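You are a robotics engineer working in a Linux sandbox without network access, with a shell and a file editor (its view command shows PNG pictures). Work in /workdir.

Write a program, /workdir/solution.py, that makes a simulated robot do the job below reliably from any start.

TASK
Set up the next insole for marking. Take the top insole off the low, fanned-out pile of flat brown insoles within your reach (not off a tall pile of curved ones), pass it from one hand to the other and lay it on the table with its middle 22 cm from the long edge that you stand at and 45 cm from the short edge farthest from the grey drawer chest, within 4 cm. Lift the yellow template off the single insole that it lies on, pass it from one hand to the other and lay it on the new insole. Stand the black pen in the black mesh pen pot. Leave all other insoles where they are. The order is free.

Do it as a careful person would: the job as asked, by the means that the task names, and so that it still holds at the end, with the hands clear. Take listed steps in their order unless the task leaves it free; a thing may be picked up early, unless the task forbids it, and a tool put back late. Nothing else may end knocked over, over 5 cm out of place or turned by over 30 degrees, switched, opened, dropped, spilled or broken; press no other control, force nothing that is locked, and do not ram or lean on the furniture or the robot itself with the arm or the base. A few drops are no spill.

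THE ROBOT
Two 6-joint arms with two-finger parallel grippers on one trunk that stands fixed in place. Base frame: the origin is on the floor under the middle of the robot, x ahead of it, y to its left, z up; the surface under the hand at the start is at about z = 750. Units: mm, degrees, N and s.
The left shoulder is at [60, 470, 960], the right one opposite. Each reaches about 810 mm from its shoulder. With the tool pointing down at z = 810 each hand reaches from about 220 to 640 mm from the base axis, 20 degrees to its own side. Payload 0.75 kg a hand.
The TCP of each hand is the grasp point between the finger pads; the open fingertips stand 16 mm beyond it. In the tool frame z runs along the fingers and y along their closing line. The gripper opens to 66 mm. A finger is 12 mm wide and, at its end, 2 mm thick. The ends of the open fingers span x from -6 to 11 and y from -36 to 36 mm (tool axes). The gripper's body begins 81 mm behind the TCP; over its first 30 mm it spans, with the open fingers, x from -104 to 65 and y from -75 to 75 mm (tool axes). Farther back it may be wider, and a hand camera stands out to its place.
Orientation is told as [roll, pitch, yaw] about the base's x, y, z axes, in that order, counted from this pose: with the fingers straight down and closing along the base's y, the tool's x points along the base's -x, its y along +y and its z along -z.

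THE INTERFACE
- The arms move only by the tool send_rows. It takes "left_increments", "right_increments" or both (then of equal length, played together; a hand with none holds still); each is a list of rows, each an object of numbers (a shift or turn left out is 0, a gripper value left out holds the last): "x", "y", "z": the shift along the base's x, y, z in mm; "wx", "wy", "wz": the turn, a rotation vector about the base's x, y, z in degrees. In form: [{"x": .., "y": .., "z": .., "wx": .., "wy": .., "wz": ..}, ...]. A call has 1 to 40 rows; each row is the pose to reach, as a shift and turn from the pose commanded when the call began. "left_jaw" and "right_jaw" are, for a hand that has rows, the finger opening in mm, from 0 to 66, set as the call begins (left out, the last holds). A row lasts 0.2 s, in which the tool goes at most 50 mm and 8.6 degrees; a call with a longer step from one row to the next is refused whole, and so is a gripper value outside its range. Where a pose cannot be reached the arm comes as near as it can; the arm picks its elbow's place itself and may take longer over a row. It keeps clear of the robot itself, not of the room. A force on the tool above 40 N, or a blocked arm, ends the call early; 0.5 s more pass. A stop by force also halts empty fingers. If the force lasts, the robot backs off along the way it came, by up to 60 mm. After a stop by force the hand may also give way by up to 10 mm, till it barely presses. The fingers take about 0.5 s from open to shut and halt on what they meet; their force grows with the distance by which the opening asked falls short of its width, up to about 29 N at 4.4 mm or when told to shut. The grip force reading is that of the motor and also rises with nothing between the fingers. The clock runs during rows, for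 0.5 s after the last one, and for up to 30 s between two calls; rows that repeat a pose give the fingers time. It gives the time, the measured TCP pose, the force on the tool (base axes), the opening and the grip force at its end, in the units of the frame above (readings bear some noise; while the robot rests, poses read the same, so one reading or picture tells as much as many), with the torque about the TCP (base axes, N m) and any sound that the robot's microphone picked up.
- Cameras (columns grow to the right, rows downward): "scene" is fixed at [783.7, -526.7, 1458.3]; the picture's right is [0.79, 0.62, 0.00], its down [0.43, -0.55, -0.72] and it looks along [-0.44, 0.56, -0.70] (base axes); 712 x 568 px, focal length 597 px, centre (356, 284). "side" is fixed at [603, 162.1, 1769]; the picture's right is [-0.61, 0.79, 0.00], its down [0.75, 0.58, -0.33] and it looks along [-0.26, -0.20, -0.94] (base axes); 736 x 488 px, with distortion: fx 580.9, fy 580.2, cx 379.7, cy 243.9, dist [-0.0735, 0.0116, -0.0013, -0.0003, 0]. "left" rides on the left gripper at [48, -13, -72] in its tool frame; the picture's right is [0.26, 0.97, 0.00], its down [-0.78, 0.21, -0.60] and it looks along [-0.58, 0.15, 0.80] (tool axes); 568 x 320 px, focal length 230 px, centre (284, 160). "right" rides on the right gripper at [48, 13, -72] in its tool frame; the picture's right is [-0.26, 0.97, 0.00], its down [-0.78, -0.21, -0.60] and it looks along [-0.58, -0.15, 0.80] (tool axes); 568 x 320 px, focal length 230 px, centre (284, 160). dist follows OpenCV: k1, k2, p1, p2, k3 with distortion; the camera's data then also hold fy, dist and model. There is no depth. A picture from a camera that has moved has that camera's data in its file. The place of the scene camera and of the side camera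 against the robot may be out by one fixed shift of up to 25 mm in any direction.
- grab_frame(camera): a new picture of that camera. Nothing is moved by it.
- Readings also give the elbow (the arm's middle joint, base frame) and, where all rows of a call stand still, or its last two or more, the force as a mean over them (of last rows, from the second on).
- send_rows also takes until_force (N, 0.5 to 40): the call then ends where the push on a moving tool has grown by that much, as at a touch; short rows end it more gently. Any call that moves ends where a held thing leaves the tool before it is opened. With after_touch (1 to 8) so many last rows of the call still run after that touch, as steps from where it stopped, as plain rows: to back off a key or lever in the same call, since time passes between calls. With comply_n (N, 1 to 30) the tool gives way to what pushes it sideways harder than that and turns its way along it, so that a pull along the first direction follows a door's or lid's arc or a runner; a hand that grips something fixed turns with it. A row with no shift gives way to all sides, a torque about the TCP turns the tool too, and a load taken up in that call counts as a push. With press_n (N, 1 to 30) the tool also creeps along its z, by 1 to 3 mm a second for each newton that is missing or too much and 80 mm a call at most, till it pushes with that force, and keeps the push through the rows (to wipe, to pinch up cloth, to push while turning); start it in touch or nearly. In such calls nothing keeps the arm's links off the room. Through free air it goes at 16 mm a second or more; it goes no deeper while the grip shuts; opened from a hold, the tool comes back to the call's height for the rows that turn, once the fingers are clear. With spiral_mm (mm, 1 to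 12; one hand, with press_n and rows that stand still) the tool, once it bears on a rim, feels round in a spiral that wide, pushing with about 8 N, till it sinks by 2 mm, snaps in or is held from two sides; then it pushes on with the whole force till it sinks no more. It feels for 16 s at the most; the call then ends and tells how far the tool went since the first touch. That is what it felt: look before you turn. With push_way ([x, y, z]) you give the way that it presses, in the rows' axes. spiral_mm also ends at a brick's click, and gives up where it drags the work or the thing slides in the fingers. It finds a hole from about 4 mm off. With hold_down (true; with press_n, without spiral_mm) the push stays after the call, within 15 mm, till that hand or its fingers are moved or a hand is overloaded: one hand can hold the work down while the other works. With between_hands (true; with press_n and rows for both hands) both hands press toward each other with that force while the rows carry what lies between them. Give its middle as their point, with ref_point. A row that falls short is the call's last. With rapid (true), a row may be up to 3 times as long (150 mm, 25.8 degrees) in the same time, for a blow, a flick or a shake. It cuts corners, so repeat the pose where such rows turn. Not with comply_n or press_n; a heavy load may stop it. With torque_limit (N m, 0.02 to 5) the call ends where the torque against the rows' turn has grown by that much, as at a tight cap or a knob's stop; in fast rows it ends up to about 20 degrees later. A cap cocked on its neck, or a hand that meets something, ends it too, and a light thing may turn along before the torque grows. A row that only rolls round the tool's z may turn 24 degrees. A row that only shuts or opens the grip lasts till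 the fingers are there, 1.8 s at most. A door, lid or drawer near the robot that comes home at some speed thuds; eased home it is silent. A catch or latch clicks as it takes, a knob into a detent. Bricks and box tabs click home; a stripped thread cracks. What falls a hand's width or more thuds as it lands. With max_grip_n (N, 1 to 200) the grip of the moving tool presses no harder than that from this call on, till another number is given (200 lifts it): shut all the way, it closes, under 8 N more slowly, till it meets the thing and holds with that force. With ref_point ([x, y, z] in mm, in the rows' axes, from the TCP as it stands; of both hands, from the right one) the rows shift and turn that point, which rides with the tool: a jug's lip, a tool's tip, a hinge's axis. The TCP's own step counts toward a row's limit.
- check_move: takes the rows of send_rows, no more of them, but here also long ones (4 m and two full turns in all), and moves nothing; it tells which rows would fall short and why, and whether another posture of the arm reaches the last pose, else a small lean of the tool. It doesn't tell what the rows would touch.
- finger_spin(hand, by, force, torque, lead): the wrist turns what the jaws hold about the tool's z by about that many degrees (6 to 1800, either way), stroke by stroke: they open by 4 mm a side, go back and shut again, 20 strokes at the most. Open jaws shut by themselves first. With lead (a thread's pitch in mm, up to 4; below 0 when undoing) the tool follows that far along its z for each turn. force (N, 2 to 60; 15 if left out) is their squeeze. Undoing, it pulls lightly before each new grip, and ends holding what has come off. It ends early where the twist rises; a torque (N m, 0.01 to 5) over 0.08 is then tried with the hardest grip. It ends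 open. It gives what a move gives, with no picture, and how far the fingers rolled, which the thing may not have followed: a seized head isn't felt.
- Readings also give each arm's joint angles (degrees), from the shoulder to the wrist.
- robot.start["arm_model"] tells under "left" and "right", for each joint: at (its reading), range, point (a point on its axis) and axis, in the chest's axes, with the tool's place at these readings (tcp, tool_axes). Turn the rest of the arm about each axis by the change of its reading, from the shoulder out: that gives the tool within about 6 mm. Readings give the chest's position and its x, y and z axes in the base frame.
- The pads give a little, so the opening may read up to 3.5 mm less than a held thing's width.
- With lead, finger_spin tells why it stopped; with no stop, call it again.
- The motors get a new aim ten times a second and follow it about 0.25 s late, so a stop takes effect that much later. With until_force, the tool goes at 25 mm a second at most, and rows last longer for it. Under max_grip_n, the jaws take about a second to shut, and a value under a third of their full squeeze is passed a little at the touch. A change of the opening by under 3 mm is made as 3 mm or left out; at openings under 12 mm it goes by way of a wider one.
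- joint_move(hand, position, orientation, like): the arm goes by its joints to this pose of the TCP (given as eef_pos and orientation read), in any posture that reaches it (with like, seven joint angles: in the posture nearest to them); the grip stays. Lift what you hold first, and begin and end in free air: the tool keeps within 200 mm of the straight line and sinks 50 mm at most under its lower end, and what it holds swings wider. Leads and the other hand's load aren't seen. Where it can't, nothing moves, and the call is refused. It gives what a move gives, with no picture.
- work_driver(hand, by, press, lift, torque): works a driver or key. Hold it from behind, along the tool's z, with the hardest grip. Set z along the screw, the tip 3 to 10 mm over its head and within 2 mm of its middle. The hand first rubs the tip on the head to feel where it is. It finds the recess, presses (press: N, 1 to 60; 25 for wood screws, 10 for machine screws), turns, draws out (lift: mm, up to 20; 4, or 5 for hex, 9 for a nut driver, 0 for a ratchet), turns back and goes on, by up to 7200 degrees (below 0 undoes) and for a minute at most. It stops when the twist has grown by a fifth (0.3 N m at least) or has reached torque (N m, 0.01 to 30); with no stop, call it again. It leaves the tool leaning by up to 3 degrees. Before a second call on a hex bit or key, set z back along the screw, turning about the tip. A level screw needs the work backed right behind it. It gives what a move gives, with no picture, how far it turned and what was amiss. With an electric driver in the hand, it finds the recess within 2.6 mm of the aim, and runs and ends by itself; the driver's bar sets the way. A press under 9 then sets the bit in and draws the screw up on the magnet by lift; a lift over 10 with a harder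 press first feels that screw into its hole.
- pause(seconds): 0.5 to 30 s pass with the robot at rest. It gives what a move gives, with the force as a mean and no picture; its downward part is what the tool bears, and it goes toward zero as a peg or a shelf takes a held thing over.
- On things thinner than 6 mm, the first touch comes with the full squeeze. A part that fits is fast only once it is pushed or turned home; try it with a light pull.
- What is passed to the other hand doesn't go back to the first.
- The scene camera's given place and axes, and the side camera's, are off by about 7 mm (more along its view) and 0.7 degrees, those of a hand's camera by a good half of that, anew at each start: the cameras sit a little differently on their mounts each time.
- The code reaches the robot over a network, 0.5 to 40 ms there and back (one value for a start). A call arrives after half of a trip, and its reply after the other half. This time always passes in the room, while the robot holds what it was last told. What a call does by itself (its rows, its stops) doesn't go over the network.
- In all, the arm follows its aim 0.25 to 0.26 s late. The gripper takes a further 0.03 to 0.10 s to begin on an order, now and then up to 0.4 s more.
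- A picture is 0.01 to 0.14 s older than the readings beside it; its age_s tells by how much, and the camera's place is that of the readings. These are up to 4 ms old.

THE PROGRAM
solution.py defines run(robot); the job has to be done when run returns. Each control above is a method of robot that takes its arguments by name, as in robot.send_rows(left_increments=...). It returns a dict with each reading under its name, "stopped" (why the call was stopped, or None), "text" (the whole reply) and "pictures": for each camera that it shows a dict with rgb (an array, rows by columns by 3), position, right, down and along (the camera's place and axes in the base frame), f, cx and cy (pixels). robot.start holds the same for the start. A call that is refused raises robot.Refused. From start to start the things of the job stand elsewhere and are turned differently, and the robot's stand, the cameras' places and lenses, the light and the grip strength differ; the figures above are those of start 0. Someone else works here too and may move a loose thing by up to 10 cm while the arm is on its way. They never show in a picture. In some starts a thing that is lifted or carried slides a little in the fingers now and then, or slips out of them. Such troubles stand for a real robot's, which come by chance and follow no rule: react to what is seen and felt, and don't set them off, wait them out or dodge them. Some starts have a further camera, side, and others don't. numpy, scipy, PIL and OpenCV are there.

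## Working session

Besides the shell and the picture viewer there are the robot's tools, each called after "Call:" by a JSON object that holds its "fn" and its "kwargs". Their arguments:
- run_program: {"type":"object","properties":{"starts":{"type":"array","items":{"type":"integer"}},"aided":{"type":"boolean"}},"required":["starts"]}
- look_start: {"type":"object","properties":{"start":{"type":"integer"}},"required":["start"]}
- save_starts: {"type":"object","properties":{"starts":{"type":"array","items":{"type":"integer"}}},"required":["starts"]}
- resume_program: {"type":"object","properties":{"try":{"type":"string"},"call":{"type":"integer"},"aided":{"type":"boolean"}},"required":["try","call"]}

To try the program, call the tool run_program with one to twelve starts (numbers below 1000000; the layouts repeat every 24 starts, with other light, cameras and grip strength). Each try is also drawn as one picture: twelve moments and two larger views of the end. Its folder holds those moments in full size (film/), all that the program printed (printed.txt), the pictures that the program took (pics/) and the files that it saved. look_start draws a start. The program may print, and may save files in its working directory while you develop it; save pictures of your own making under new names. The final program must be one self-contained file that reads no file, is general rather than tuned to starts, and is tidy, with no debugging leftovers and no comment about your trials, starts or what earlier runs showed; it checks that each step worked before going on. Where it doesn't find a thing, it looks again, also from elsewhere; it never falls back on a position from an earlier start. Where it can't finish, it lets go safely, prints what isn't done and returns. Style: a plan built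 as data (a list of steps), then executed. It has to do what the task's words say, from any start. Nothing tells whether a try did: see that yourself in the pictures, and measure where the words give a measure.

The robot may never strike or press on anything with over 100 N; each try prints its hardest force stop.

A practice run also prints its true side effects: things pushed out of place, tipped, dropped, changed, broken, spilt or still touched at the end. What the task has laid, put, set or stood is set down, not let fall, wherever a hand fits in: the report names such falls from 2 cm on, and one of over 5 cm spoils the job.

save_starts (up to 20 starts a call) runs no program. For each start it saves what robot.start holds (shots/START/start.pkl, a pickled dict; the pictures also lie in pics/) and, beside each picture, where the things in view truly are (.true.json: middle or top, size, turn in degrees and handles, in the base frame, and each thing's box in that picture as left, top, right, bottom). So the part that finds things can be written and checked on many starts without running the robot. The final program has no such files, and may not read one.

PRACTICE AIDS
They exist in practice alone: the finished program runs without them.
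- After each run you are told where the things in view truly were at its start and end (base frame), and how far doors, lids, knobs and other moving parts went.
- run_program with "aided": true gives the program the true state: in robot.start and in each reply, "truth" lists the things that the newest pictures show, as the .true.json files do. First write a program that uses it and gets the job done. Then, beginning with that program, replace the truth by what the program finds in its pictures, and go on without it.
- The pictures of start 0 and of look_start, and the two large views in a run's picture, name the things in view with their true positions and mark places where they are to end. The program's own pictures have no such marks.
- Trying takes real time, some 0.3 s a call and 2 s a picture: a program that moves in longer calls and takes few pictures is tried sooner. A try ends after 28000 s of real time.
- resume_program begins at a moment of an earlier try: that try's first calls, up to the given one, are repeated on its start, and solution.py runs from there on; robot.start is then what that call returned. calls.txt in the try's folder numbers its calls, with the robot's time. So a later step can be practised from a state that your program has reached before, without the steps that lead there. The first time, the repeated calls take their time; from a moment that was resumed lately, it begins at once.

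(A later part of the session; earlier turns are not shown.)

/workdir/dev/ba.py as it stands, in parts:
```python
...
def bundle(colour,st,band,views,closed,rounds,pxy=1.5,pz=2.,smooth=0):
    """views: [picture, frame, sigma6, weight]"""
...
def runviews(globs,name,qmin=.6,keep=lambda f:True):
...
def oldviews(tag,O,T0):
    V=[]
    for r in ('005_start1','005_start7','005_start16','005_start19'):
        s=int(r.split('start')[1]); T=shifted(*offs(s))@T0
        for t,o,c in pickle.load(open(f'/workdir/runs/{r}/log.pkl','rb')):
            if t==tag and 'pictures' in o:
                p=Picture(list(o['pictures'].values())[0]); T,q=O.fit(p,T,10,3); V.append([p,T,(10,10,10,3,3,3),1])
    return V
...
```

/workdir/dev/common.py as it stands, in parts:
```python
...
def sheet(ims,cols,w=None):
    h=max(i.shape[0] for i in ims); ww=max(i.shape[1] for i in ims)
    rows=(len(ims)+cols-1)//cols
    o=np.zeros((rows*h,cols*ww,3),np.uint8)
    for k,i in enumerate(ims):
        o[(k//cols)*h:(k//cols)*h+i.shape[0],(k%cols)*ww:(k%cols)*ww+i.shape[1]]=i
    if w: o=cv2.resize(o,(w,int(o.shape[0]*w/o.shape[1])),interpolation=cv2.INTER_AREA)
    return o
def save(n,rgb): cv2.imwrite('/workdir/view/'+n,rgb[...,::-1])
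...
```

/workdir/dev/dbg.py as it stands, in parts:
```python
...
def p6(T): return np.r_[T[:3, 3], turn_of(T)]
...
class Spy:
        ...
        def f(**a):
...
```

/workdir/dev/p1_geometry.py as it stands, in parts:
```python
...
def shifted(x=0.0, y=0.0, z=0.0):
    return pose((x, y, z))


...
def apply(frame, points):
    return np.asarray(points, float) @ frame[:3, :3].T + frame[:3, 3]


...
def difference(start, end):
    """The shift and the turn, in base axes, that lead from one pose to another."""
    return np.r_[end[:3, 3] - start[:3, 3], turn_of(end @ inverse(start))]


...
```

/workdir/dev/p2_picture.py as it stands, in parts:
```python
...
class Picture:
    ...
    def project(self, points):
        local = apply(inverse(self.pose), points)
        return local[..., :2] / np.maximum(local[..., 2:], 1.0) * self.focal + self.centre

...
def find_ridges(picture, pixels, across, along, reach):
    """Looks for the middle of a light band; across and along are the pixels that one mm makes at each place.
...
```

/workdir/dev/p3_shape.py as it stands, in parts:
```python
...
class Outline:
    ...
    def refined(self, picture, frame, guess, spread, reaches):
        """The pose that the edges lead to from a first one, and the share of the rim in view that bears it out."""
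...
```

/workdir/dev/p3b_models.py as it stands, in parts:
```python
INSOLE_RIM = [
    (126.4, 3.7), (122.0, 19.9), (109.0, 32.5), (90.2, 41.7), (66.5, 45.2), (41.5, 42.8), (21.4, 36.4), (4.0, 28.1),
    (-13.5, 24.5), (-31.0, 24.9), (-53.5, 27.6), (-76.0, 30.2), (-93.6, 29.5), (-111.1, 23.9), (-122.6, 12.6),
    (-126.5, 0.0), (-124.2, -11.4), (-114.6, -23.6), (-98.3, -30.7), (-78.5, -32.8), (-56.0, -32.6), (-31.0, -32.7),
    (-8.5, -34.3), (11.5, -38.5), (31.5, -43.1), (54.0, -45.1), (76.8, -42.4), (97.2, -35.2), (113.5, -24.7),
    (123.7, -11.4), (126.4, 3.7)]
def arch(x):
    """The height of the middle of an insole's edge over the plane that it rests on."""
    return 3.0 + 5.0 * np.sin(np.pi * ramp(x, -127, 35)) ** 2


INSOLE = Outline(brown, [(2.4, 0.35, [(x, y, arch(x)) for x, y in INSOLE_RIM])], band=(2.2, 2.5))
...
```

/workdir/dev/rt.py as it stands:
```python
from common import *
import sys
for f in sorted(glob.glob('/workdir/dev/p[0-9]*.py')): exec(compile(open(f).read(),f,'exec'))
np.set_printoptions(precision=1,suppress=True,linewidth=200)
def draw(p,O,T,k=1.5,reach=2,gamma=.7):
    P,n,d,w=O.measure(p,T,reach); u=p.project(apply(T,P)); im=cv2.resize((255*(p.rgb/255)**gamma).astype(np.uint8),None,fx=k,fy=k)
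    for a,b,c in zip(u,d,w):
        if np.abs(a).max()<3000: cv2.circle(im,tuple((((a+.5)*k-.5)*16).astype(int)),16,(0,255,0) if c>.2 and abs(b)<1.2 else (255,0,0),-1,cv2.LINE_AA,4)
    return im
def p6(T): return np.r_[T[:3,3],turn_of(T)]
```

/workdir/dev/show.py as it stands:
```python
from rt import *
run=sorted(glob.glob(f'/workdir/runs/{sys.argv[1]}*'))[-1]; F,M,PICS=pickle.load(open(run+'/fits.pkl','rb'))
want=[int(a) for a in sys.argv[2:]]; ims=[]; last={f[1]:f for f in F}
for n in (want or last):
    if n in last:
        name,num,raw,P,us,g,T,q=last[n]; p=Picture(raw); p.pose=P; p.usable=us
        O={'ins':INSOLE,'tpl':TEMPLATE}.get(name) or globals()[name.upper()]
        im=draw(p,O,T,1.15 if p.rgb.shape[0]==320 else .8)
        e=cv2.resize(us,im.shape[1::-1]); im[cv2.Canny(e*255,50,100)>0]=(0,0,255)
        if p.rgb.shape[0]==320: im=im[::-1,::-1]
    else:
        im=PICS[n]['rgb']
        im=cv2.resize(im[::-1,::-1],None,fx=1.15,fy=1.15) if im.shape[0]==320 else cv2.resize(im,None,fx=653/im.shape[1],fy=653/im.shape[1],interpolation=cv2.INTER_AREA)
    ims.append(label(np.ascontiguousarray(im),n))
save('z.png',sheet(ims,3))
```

```bash
cd /workdir; tail -n 24 runs/012_start2/log.txt | cut -c1-150; cd dev; python3 show.py 012_start2 16 21 23 25 27 29 31 33 35
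```

```text
[19 t=26] l jaw 66 -> 65.7 0.1 moved [-0.5 -5.2 -2.5 -1.1 -0.4 -0.3]
[20 t=28] l move 30 -> [394.2  -0.7 802.5  -1.5   4.7  -0.3] err [ -2.6   6.2 -18.3   1.7   0.8  -0. ] F [1.5, -2.5, -6.0] op 66.0
[21 t=28]   truth r(443,-1,756 y-3 t0)
[21 t=28]   fit ins pic 21 [439.5   6.4 758.3  -0.3   0.3   0.4] d [-0.9  7.   1.9  1.4  1.   0.6] q=0.88
[22 t=29] l move 27 -> [374.2   1.2 804.6  -0.3   0.3   0.4] err [-0.7  2.7 -5.   0.6  0.3 -0.2] F [18.4, -24.3, -4.7] op 66.0
[23 t=29]   truth r(442,-1,756 y-3 t0)
[23 t=29]   fit ins pic 23 [437.6   9.3 757.3  -1.8   0.7   1. ] d [-1.8  2.9 -1.  -1.4  0.4  0.6] q=0.83
[24 t=31] l move 38 -> [344.3   9.7 824.   -1.8   5.7   0.9] err [ 0.5  0.3  1.   0.2 -0.4  0.3] F [16.2, -21.4, -4.4] op 66.0
[25 t=31]   fit ins pic 25 [440.3  10.5 758.3  -1.1   1.3   0.9] d [ 2.7  1.3  1.   0.7  0.6 -0.1] q=0.87
[26 t=33] l move 62 -> [337.7  11.3 886.6  -1.1   1.3   0.9] err [ 0.9 -1.7  2.   0.1  0.2 -0.3] F [-0.5, 1.9, -7.7] op 66.0
[27 t=33]   fit ins pic 27 [438.6  10.8 758.   -0.5   1.7   0.4] d [-1.7  0.3 -0.3  0.6  0.4 -0.5] q=0.93
[28 t=36] l move 93 -> [384.2  78.3 845.   -1.1   1.5 -39.6] err [ 0.3 -0.8  8.4 -1.   1.8  0.2] F [2.6, -3.9, 3.3] op 66.0
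[29 t=36]   fit ins pic 29 [446.8   2.8 764.2  -4.3   1.2   0.6] d [ 8.2 -8.   6.2 -3.8 -0.5  0.2] q=0.84
[30 t=40] l move 70 -> [447.3  83.1 824.3  -4.4  -2.4 -89.3] err [ 4.4  0.6  2.2 -1.1  1.2  0.2] F [-17.5, 17.3, 1.2] op 66.0
[31 t=40]   fit ins pic 31 [442.4  -0.6 771.9  -6.5   3.2   0.8] d [-4.3 -3.4  7.7 -2.1  2.   0.1] q=0.89
[32 t=42] l move 69 -> [384.7  63.2 824.9 -15.4 -10.4 -88.3] err [ 1.9  2.4 -4.8  0.4  0.4  0.1] F [15.6, -15.5, -4.8] op 66.0
[33 t=42]   fit ins pic 33 [446.9   3.4 762.4  -7.2   4.    2.4] d [ 4.4  3.9 -9.5 -0.7  0.9  1.6] q=0.95
[34 t=44] l move 113 -> [497.5  70.3 807.6 -17.2 -10.7 -96.4] err [ 3.1  0.8  2.3 -0.6 -0.1  0.1] F [-20.6, 15.1, 1.6] op 66.0
[35 t=44]   fit ins pic 35 [443.9  -8.2 772.4 -10.    3.8   0.4] d [ -3.  -11.6  10.   -2.9  -0.4  -1.9] q=0.90
[36 t=48] l move 154 -> [354.9  21.9 830.4 -13.4 -22.3 -12. ] err [ 2.5  3.3 -2.5  2.8 -0.3  0.3] F [11.5, -16.8, -5.4] op 66.0
[37 t=48]   fit ins pic 37 [443.9  -6.6 771.9 -10.    3.9   0.3] d [ 0.   1.5 -0.5 -0.   0.1 -0.1] q=0.03
[39 t=50] l move 80 -> [357.5  24.8 908.6 -10.6 -22.4 -12.2] err [ 2.6 -4.   0.4  0.2  0.1 -0.2] F [-0.4, 0.4, -8.3] op 66.0
[40 t=53] l move 249 -> [364.5 261.  976.    0.   -0.    0. ] err [-0.1 -5.4 14.  -1.1 -0.5  0.4] F [9.2, -6.7, -0.2] op 66.0
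[40 t=53] r move 320 -> [360.2 -17.1 948.4 -10.    3.9   0.3] err [ -59.3 -314.3   18.7   10.1   -3.9   -0.4] F [2.3, 1.8, -0.6] op 66.0Traceback (most recent call last):
  File "/workdir/dev/show.py", line 12, in <module>
    im=PICS[n]['rgb']
       ~~~~^^^
KeyError: 16
```

View /workdir/view/z.png

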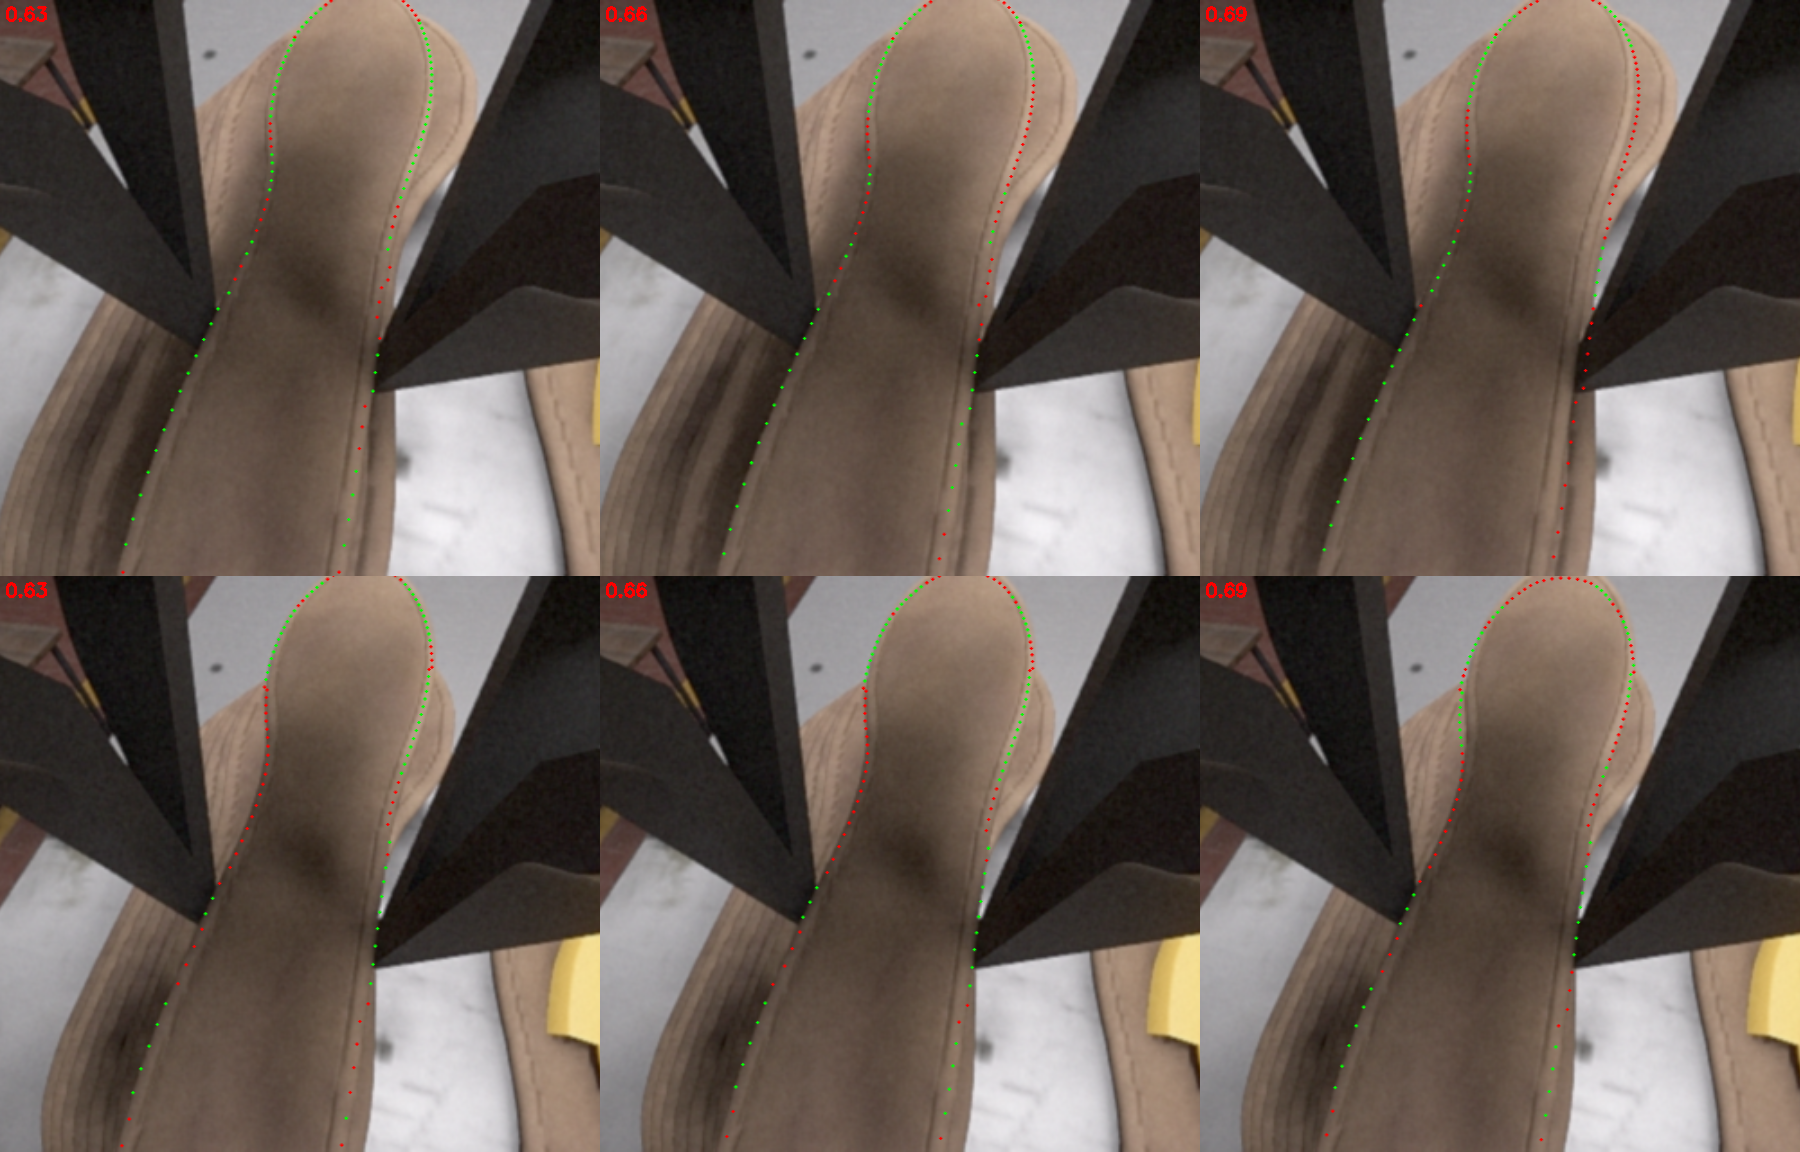

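```bash
cd /workdir/dev; cat > ba2.py <<'E'
from ba import *
V=runviews(['012_start2'],'ins',.7,lambda f:f[1]>20)
st,O,x=bundle(brown,[(2.4,.35,[(a,b,arch(a)) for a,b in INSOLE_RIM[:-1]])],None,V,True,(3,3,3,2,2,2,2),pxy=2,pz=3,smooth=5)
print(st[0][:2]); print(np.c_[st[0][2][:-1],x[:30],x[30:60]].T)
for v in V: print(p6(v[1]))
save('z.png',sheet([draw(v[0],O,v[1],1.15)[::-1,::-1] for v in V[:2]+V[3:7]],3))
E
python3 ba2.py
```

```text
3  0.529
3  0.394
3  0.377
2  0.321
2  0.317
2  0.322
2  0.32
(np.float64(2.390921036256814), np.float64(0.4485719660399765))
[[ 127.   122.3  108.7   90.3   66.5   41.3   21.5    3.7  -13.6  -31.   -53.5  -76.   -93.6 -111.2 -122.4 -125.7 -123.7 -114.5  -98.3  -78.5  -56.   -31.    -8.6   11.3   31.4   54.    76.9   97.5
   112.7  123.2]
 [   3.7   20.1   32.1   42.    45.7   43.6   36.1   28.9   25.2   24.9   27.6   30.    29.5   24.1   12.5   -0.1  -11.2  -23.5  -30.8  -32.8  -32.6  -32.9  -34.9  -39.3  -43.9  -45.5  -43.   -35.8
   -23.8  -11.2]
 [   2.9    3.1    3.     3.6    3.8    3.2    3.4    4.5    5.9    7.3    7.5    6.1    4.8    3.5    2.9    2.8    2.8    3.4    4.9    6.7    7.9    7.3    5.7    4.4    3.7    3.5    3.     2.4
     2.2    2.5]
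 [   0.6    0.4   -0.5    0.3    0.5    0.8   -0.3    0.9    0.7    0.     0.    -0.2   -0.     0.2   -0.3   -0.8   -0.5   -0.1    0.1   -0.    -0.     0.2    0.6    0.8    0.8    0.4    0.7    0.6
    -1.3   -0.5]
 [  -0.1    0.1    0.     0.6    0.8    0.2    0.    -0.1   -0.3   -0.3   -0.4   -0.4    0.     0.1   -0.1   -0.2   -0.2    0.1    0.5    0.4    0.    -0.2   -0.1    0.4    0.7    0.5   -0.    -0.6
    -0.8   -0.5]]
[441.2   6.6 757.8  -1.5   1.    0.6]
[440.4   9.5 756.7  -1.5   1.2   1.1]
[440.2  10.8 758.4  -1.2   1.2   1.1]
[438.5  10.9 757.7  -1.2   1.7   0.5]
[446.4   2.4 764.   -4.7   0.9   0.6]
[442.8  -0.9 771.7  -6.3   3.3   0.7]
[446.6   3.6 762.3  -6.1   4.3   2.4]
[445.1 -10.  770.6 -10.1   2.8   1.4]
```

View /workdir/view/z.png

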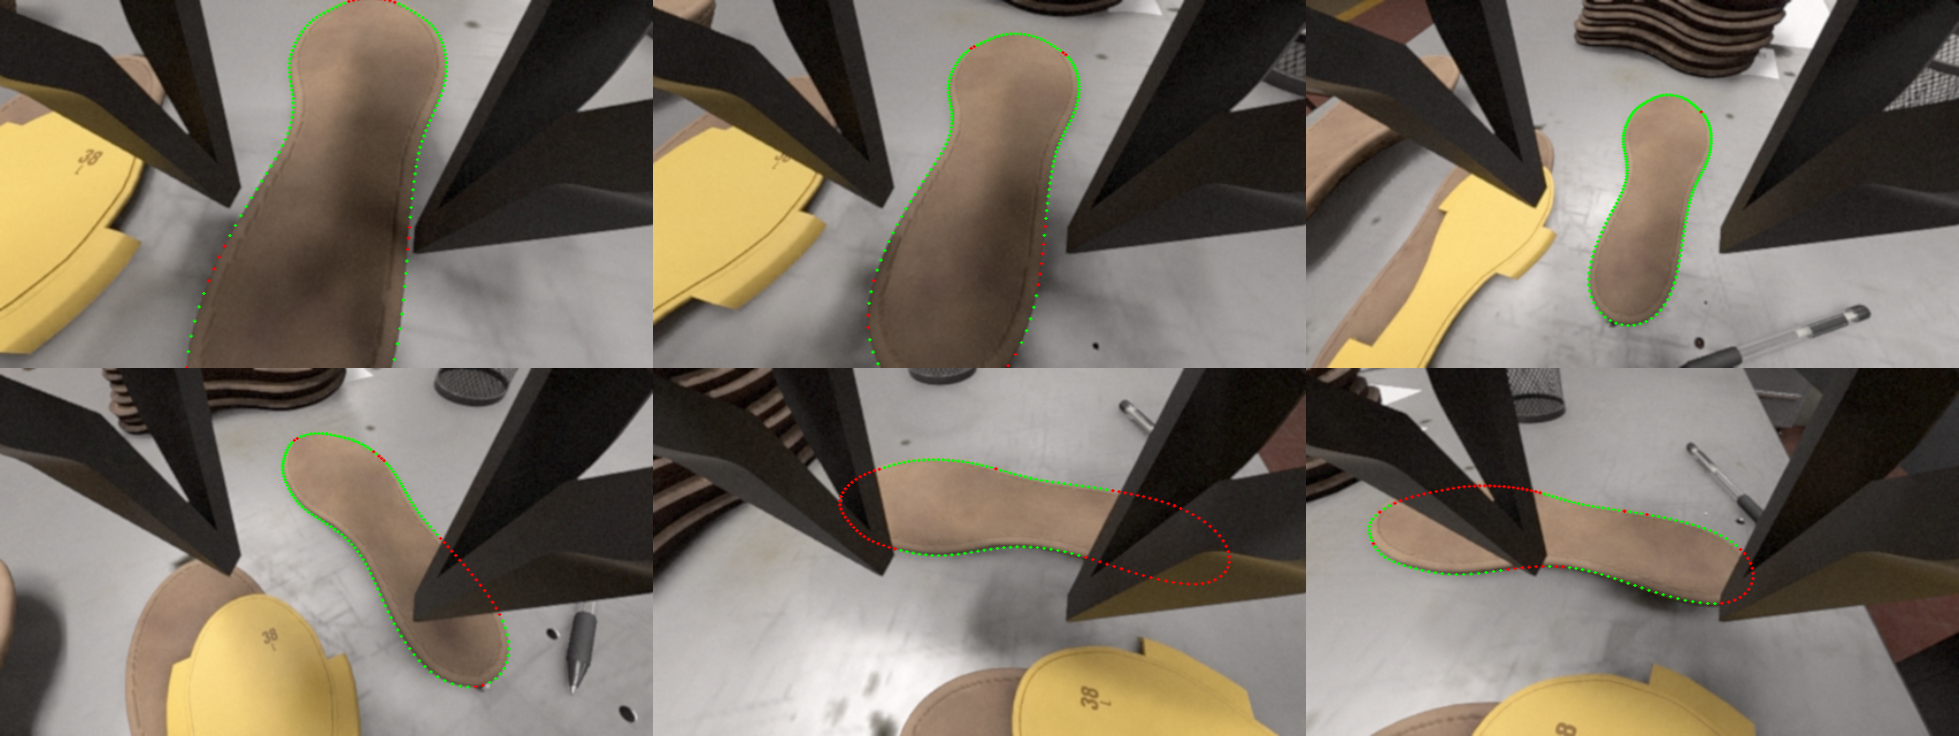

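```bash
cd /workdir/dev; cat > ba3.py <<'E'
from ba import *
V=runviews(['012_start2'],'ins',.7,lambda f:20<f[1]<30)
st,O,x=bundle(brown,[(2.4,.4,[(a,b,arch(a)) for a,b in INSOLE_RIM[:-1]])],None,runviews(['012_start2'],'ins',.7,lambda f:20<f[1]),True,(3,2,2,2),pxy=2,pz=.01)
print([tuple(p) for p in st[0][2][:,:2].round(1).tolist()],st[0][:2])
rows=[]
for v in V:
    p=v[0];T,q=O.refined(p,v[1],v[1],(9,9,9,3,3,3),(3,2,2))
    band=O.points-O.normals*2.2+(0,0,2.5)
    m,a,l=(p.project(apply(T,band+k)) for k in (0,O.normals,O.tangents)); o,w=find_ridges(p,m,a-m,l-m,2.5)
    rows.append(np.where(w>.3,o,np.nan))
np.set_printoptions(precision=1,threshold=9999)
k=np.arange(0,len(band),7); print(O.points[k,:2].T.round(0)); print(np.array([[np.nanmedian(r[i:i+7]) for i in k] for r in rows]))
# pile views: pose from colour edges with level prior unknown -> show ridge residual by place
for v in oldviews('pile',INSOLE,shifted(410,261,790))[:12]:
    p=v[0];T,q=O.refined(p,v[1],v[1],(9,9,9,1,1,3),(3,2,2))
    m,a,l=(p.project(apply(T,band+k_)) for k_ in (0,O.normals,O.tangents)); o,w=find_ridges(p,m,a-m,l-m,2.5); r=np.where(w>.3,o,np.nan)
    print(np.array([np.nanmedian(r[i:i+7]) for i in k]),difference(v[1],T))
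E
python3 -W ignore ba3.py
```

```text
3  0.53
2  0.355
2  0.359
2  0.354
[(127.3, 3.7), (122.6, 20.3), (108.9, 32.4), (90.3, 42.0), (66.5, 45.6), (41.4, 43.5), (21.6, 35.9), (3.8, 28.8), (-13.6, 25.1), (-31.0, 24.8), (-53.5, 27.5), (-76.0, 29.9), (-93.6, 29.5), (-111.2, 24.1), (-122.4, 12.5), (-125.7, -0.1), (-123.7, -11.1), (-114.4, -23.4), (-98.3, -30.7), (-78.5, -32.7), (-56.0, -32.5), (-31.0, -32.8), (-8.6, -34.9), (11.3, -39.3), (31.4, -43.9), (54.0, -45.8), (77.0, -43.2), (97.4, -35.5), (112.5, -23.5), (123.0, -11.1), (127.3, 3.7)] (np.float64(2.379583260057091), np.float64(0.5161182788393425))
[[ 127.  113.   89.   61.   33.    7.  -20.  -48.  -76. -104. -124. -120.  -95.  -67.  -39.  -11.   16.   44.   72.   98.  119.]
 [   6.   29.   43.   46.   41.   30.   25.   27.   30.   27.    9.  -18.  -31.  -33.  -33.  -34.  -40.  -45.  -44.  -35.  -16.]]
[[ nan  0.5 -0.2 -1.8 -1.5 -1.2  nan -0.8 -1.1  nan  nan  nan -1.8  nan  nan -1.2 -1.8  nan -0.2  1.   1. ]
 [ nan  1.9  0.8 -1.8 -1.5 -1.2  nan  nan  nan -1.2  nan -1.8 -0.5 -0.5  nan -1.2 -1.5 -1.2 -0.5  1.2  2.1]
 [ nan  1.8  0.  -1.9 -1.5 -1.4  nan  nan  nan -1.8 -1.2 -1.2 -1.2  nan  nan -1.5 -1.5 -1.5 -0.2  1.5  2. ]
 [ 2.2  nan  nan  nan -2.  -1.5  nan  nan  nan -1.8 -1.5 -1.8  nan  nan  nan -1.6 -1.8  nan  nan  1.5  2. ]
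 [ 1.  -0.9 -1.8 -1.5 -0.5 -0.2 -0.5 -1.  -1.  -1.2 -1.1  nan  nan  nan  nan  nan  nan  2.   1.9  2.2  2.2]]
[ 1.8  nan -1.2 -1.2 -0.5 -0.5 -0.5 -0.5 -0.8 -0.8 -1.2 -1.5  nan  nan  nan  nan  nan  nan  nan  nan  2. ] [-0.8  0.5  1.4 -0.4  0.6  0.2]
[ 1.5  2.2 -0.8 -1.  -0.2  0.   0.  -0.2 -0.2 -0.2  nan  nan  nan  nan  nan  nan  nan  nan  nan  nan  1.9] [ 1.3  0.3 -0.2 -0.4  0.5  0.2]
[ 1.2  2.2 -0.8 -0.5  0.2  0.2  0.  -0.5 -0.8  nan  nan  nan  nan  nan  nan  nan  nan  nan  nan  nan  1.8] [ 2.1  0.2 -0.7 -0.5  0.5  0.3]
[ 1.   2.2 -0.6 -0.2  0.5  0.2  0.  -0.4  nan  nan  nan  nan  nan  nan  nan  nan  nan  nan  nan  0.4  1.8] [ 2.5  0.1 -1.1 -0.3  0.3  0.3]
[ 2.2  nan -0.8 -1.  -1.  -0.5 -0.5 -0.8 -0.8 -0.8 -1.5 -1.6  nan  nan  nan  nan  nan  nan  nan  nan  nan] [-1.   0.5  1.8 -0.4  0.7  0.2]
[ 1.5  2.2 -0.8 -0.8  0.   0.  -0.2 -0.2  0.   0.   nan  nan  nan -1.2  nan  nan  nan  nan  nan  nan  1.8] [ 1.1  0.2 -0.1 -0.4  0.5  0.2]
[ 1.2  nan -0.5 -0.5  0.   0.2  0.  -0.2  0.   nan  nan  nan  nan -0.2  nan  nan  nan  nan  nan  nan  1.6] [ 2.4  0.1 -1.2 -0.1  0.5  0.3]
[ 1.   2.2 -0.8 -0.2  0.5  0.2 -0.2 -0.8  0.   nan  nan  nan  nan  nan  nan  nan  nan  nan  nan  nan  1.8] [ 2.3  0.2 -0.8 -0.3  0.4  0.3]
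[ 2.1  nan -1.2 -1.5 -1.2 -0.8 -0.8 -1.  -1.2 -1.  -1.8 -1.8  nan  nan  nan  nan  nan  nan  nan  nan  nan] [-1.2  0.8  1.6 -0.4  0.4  0. ]
[ 1.5  nan -0.8 -0.8 -0.2  0.  -0.2 -0.2 -0.2 -0.2  nan  nan  nan  nan  nan  nan  nan  nan  nan  nan  2. ] [ 1.1  0.2 -0.1 -0.4  0.5  0.3]
[ 1.5  2.2 -0.9 -0.8  0.   0.2  0.  -0.5 -0.5  nan  nan  nan  nan  2.   nan  nan  nan  nan  nan  nan  2.1] [ 1.8  0.1 -1.  -0.5  0.3  0.4]
[ 1.2  nan -1.  -1.   0.2  0.2  0.  -0.8  nan  nan  nan  nan  nan  0.2  nan  nan  nan  nan  nan  1.5  1.4] [ 1.4  0.2 -0.6 -0.7  0.3  0.4]
```

```bash
cd /workdir/dev; cat > ba2.py <<'E'
from ba import *
lone=runviews(['012_start2'],'ins',.7,lambda f:f[1]>20)
for v in lone: v[3]=3
pile=oldviews('pile',INSOLE,shifted(410,261,790))+runviews(['007','008','010','012'],'ins',.78,lambda f:f[1]<14)
print(len(lone),len(pile))
st,O,x=bundle(brown,[(2.4,.4,[(a,b,arch(a)) for a,b in INSOLE_RIM[:-1]])],(3.0,2.5),lone+pile,True,(3,3,3,2,2,2,2),pxy=2,pz=.25,smooth=50)
print(st[0][:2],O.band); print(np.c_[st[0][2][:-1],x[:30],x[30:60]].T)
print([tuple(p) for p in st[0][2][:,:2].round(1).tolist()])
for v in pile: print(p6(v[1]))
save('z.png',sheet([draw(v[0],O,v[1],1.5)[::-1,::-1][:,150:700] for v in lone[:2]+[pile[3],pile[11],pile[-4],pile[-1]]],3))
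E
python3 ba2.py
```

```text
8 45
3  0.503
3  0.347
3  0.339
2  0.305
2  0.298
2  0.296
2  0.296
(np.float64(2.1589210283111333), np.float64(0.6676929481512723)) [3.3 2.7]
[[ 127.   122.4  109.2   90.5   66.5   41.4   21.6    3.8  -13.6  -31.   -53.5  -76.   -93.6 -111.  -121.9 -125.2 -123.2 -114.4  -98.4  -78.5  -56.   -31.    -8.6   11.4   31.4   54.    77.    97.6
   113.4  122.7]
 [   3.7   20.1   32.8   42.8   46.3   43.5   35.9   28.8   25.2   25.2   27.9   30.1   29.5   23.7   12.2   -0.1  -10.9  -23.3  -31.   -33.3  -32.9  -33.   -34.7  -38.9  -43.6  -45.8  -43.4  -36.1
   -24.6  -10.9]
 [   3.     2.9    2.9    3.2    3.2    3.     3.3    4.6    6.2    7.5    7.8    6.4    4.9    3.5    3.     3.     3.     3.3    4.5    6.3    7.8    7.5    5.7    4.     3.2    3.1    3.1    3.
     2.9    2.9]
 [   0.6    0.4    0.3    1.2    1.1    0.7   -0.6    0.7    0.7    0.3    0.3   -0.1   -0.    -0.2   -0.8   -1.3   -1.1   -0.3    0.3    0.5    0.3    0.3    0.4    0.4    0.5    0.7    1.     1.
    -0.1   -1.1]
 [  -0.    -0.1   -0.1    0.2    0.2   -0.    -0.     0.    -0.    -0.1   -0.1   -0.1    0.1    0.1    0.    -0.    -0.     0.     0.1    0.    -0.1   -0.1   -0.1    0.1    0.1    0.1    0.1   -0.
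    -0.1   -0.1]]
[(127.0, 3.7), (122.4, 20.1), (109.2, 32.8), (90.5, 42.8), (66.5, 46.3), (41.4, 43.5), (21.6, 35.9), (3.8, 28.8), (-13.6, 25.2), (-31.0, 25.2), (-53.5, 27.9), (-76.0, 30.1), (-93.6, 29.5), (-111.0, 23.7), (-121.9, 12.2), (-125.2, -0.1), (-123.2, -10.9), (-114.4, -23.3), (-98.4, -31.0), (-78.5, -33.3), (-56.0, -32.9), (-31.0, -33.0), (-8.6, -34.7), (11.4, -38.9), (31.4, -43.6), (54.0, -45.8), (77.0, -43.4), (97.6, -36.1), (113.4, -24.6), (122.7, -10.9), (127.0, 3.7)]
[456.5 204.5 793.3  -0.3   0.3   0.1]
[457.5 206.1 792.1  -0.4   0.2   0.3]
[457.9 206.9 790.9   0.2  -0.1   0.2]
[457.4 207.3 790.5  -0.4  -0.2   0.3]
[510.  266.8 789.3   0.7   1.5  -0.1]
[511.  266.1 789.    1.3   1.6  -0.2]
[511.2 265.6 788.8   1.4   1.4  -0.2]
[511.5 265.5 788.4   0.8   1.2  -0.1]
[459.7 268.3 789.6   2.8   0.7  -2.6]
[459.2 267.3 788.7   2.5   0.9  -2.7]
[459.5 266.5 787.9   3.6   1.   -3. ]
[459.3 265.8 787.5   3.    0.6  -3. ]
[552.4 206.9 791.3  -0.1   1.7  -0.4]
[555.  208.4 792.4  -1.4   1.7  -0.2]
[556.5 209.7 792.7  -1.7   1.7  -0.2]
[557.1 210.5 792.4  -1.8   1.8  -0.1]
[457.8 206.6 794.5  -1.    0.6   0.2]
[459.  209.3 792.2   0.1  -0.3   0.2]
[457.6 209.4 792.   -1.5  -0.2   0.4]
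[457.8 209.6 789.4  -1.7  -0.2   0.4]
[388.8 257.6 787.   -3.7   5.6   5. ]
[408.6 262.2 795.8  -0.8  -0.7   5.6]
[406.4 262.9 795.2  -1.5  -0.8   6.1]
[407.  263.1 795.1  -1.3  -0.8   6. ]
[406.9 262.8 795.3  -1.6  -0.9   6.1]
[457.7 206.5 794.6  -1.3   0.6   0.2]
[459.5 210.3 791.5   1.1  -0.7   0.2]
[458.5 210.2 791.7   0.5  -0.7   0.2]
[458.2 210.  791.9  -0.   -0.5   0.2]
[458.  210.1 791.7  -0.3  -0.4   0.3]
[408.1 260.9 794.    0.1   0.5   2. ]
[409.2 260.2 792.   -1.   -0.1   2.2]
[408.8 260.5 791.3  -1.1  -0.6   2.2]
[408.4 260.5 791.4  -1.1  -0.6   2.2]
[408.1 260.5 789.9  -0.6  -0.6   2.2]
[388.7 257.7 787.2  -4.2   5.6   5. ]
[407.5 265.  796.2  -0.8  -0.5   5.6]
[406.8 266.7 796.   -0.6  -1.    6.2]
[388.8 257.6 786.9  -3.7   5.6   5. ]
[407.1 264.4 796.2  -1.5  -0.7   5.8]
[406.5 266.3 795.9  -1.2  -1.1   6.3]
[407.5 266.8 791.5  -0.8  -1.1   6.5]
[404.3 258.1 793.9  -0.5   2.1  -0.9]
[409.3 259.4 794.2  -0.3  -0.2  -1. ]
[408.4 259.  793.7  -0.4  -0.6  -1. ]
```

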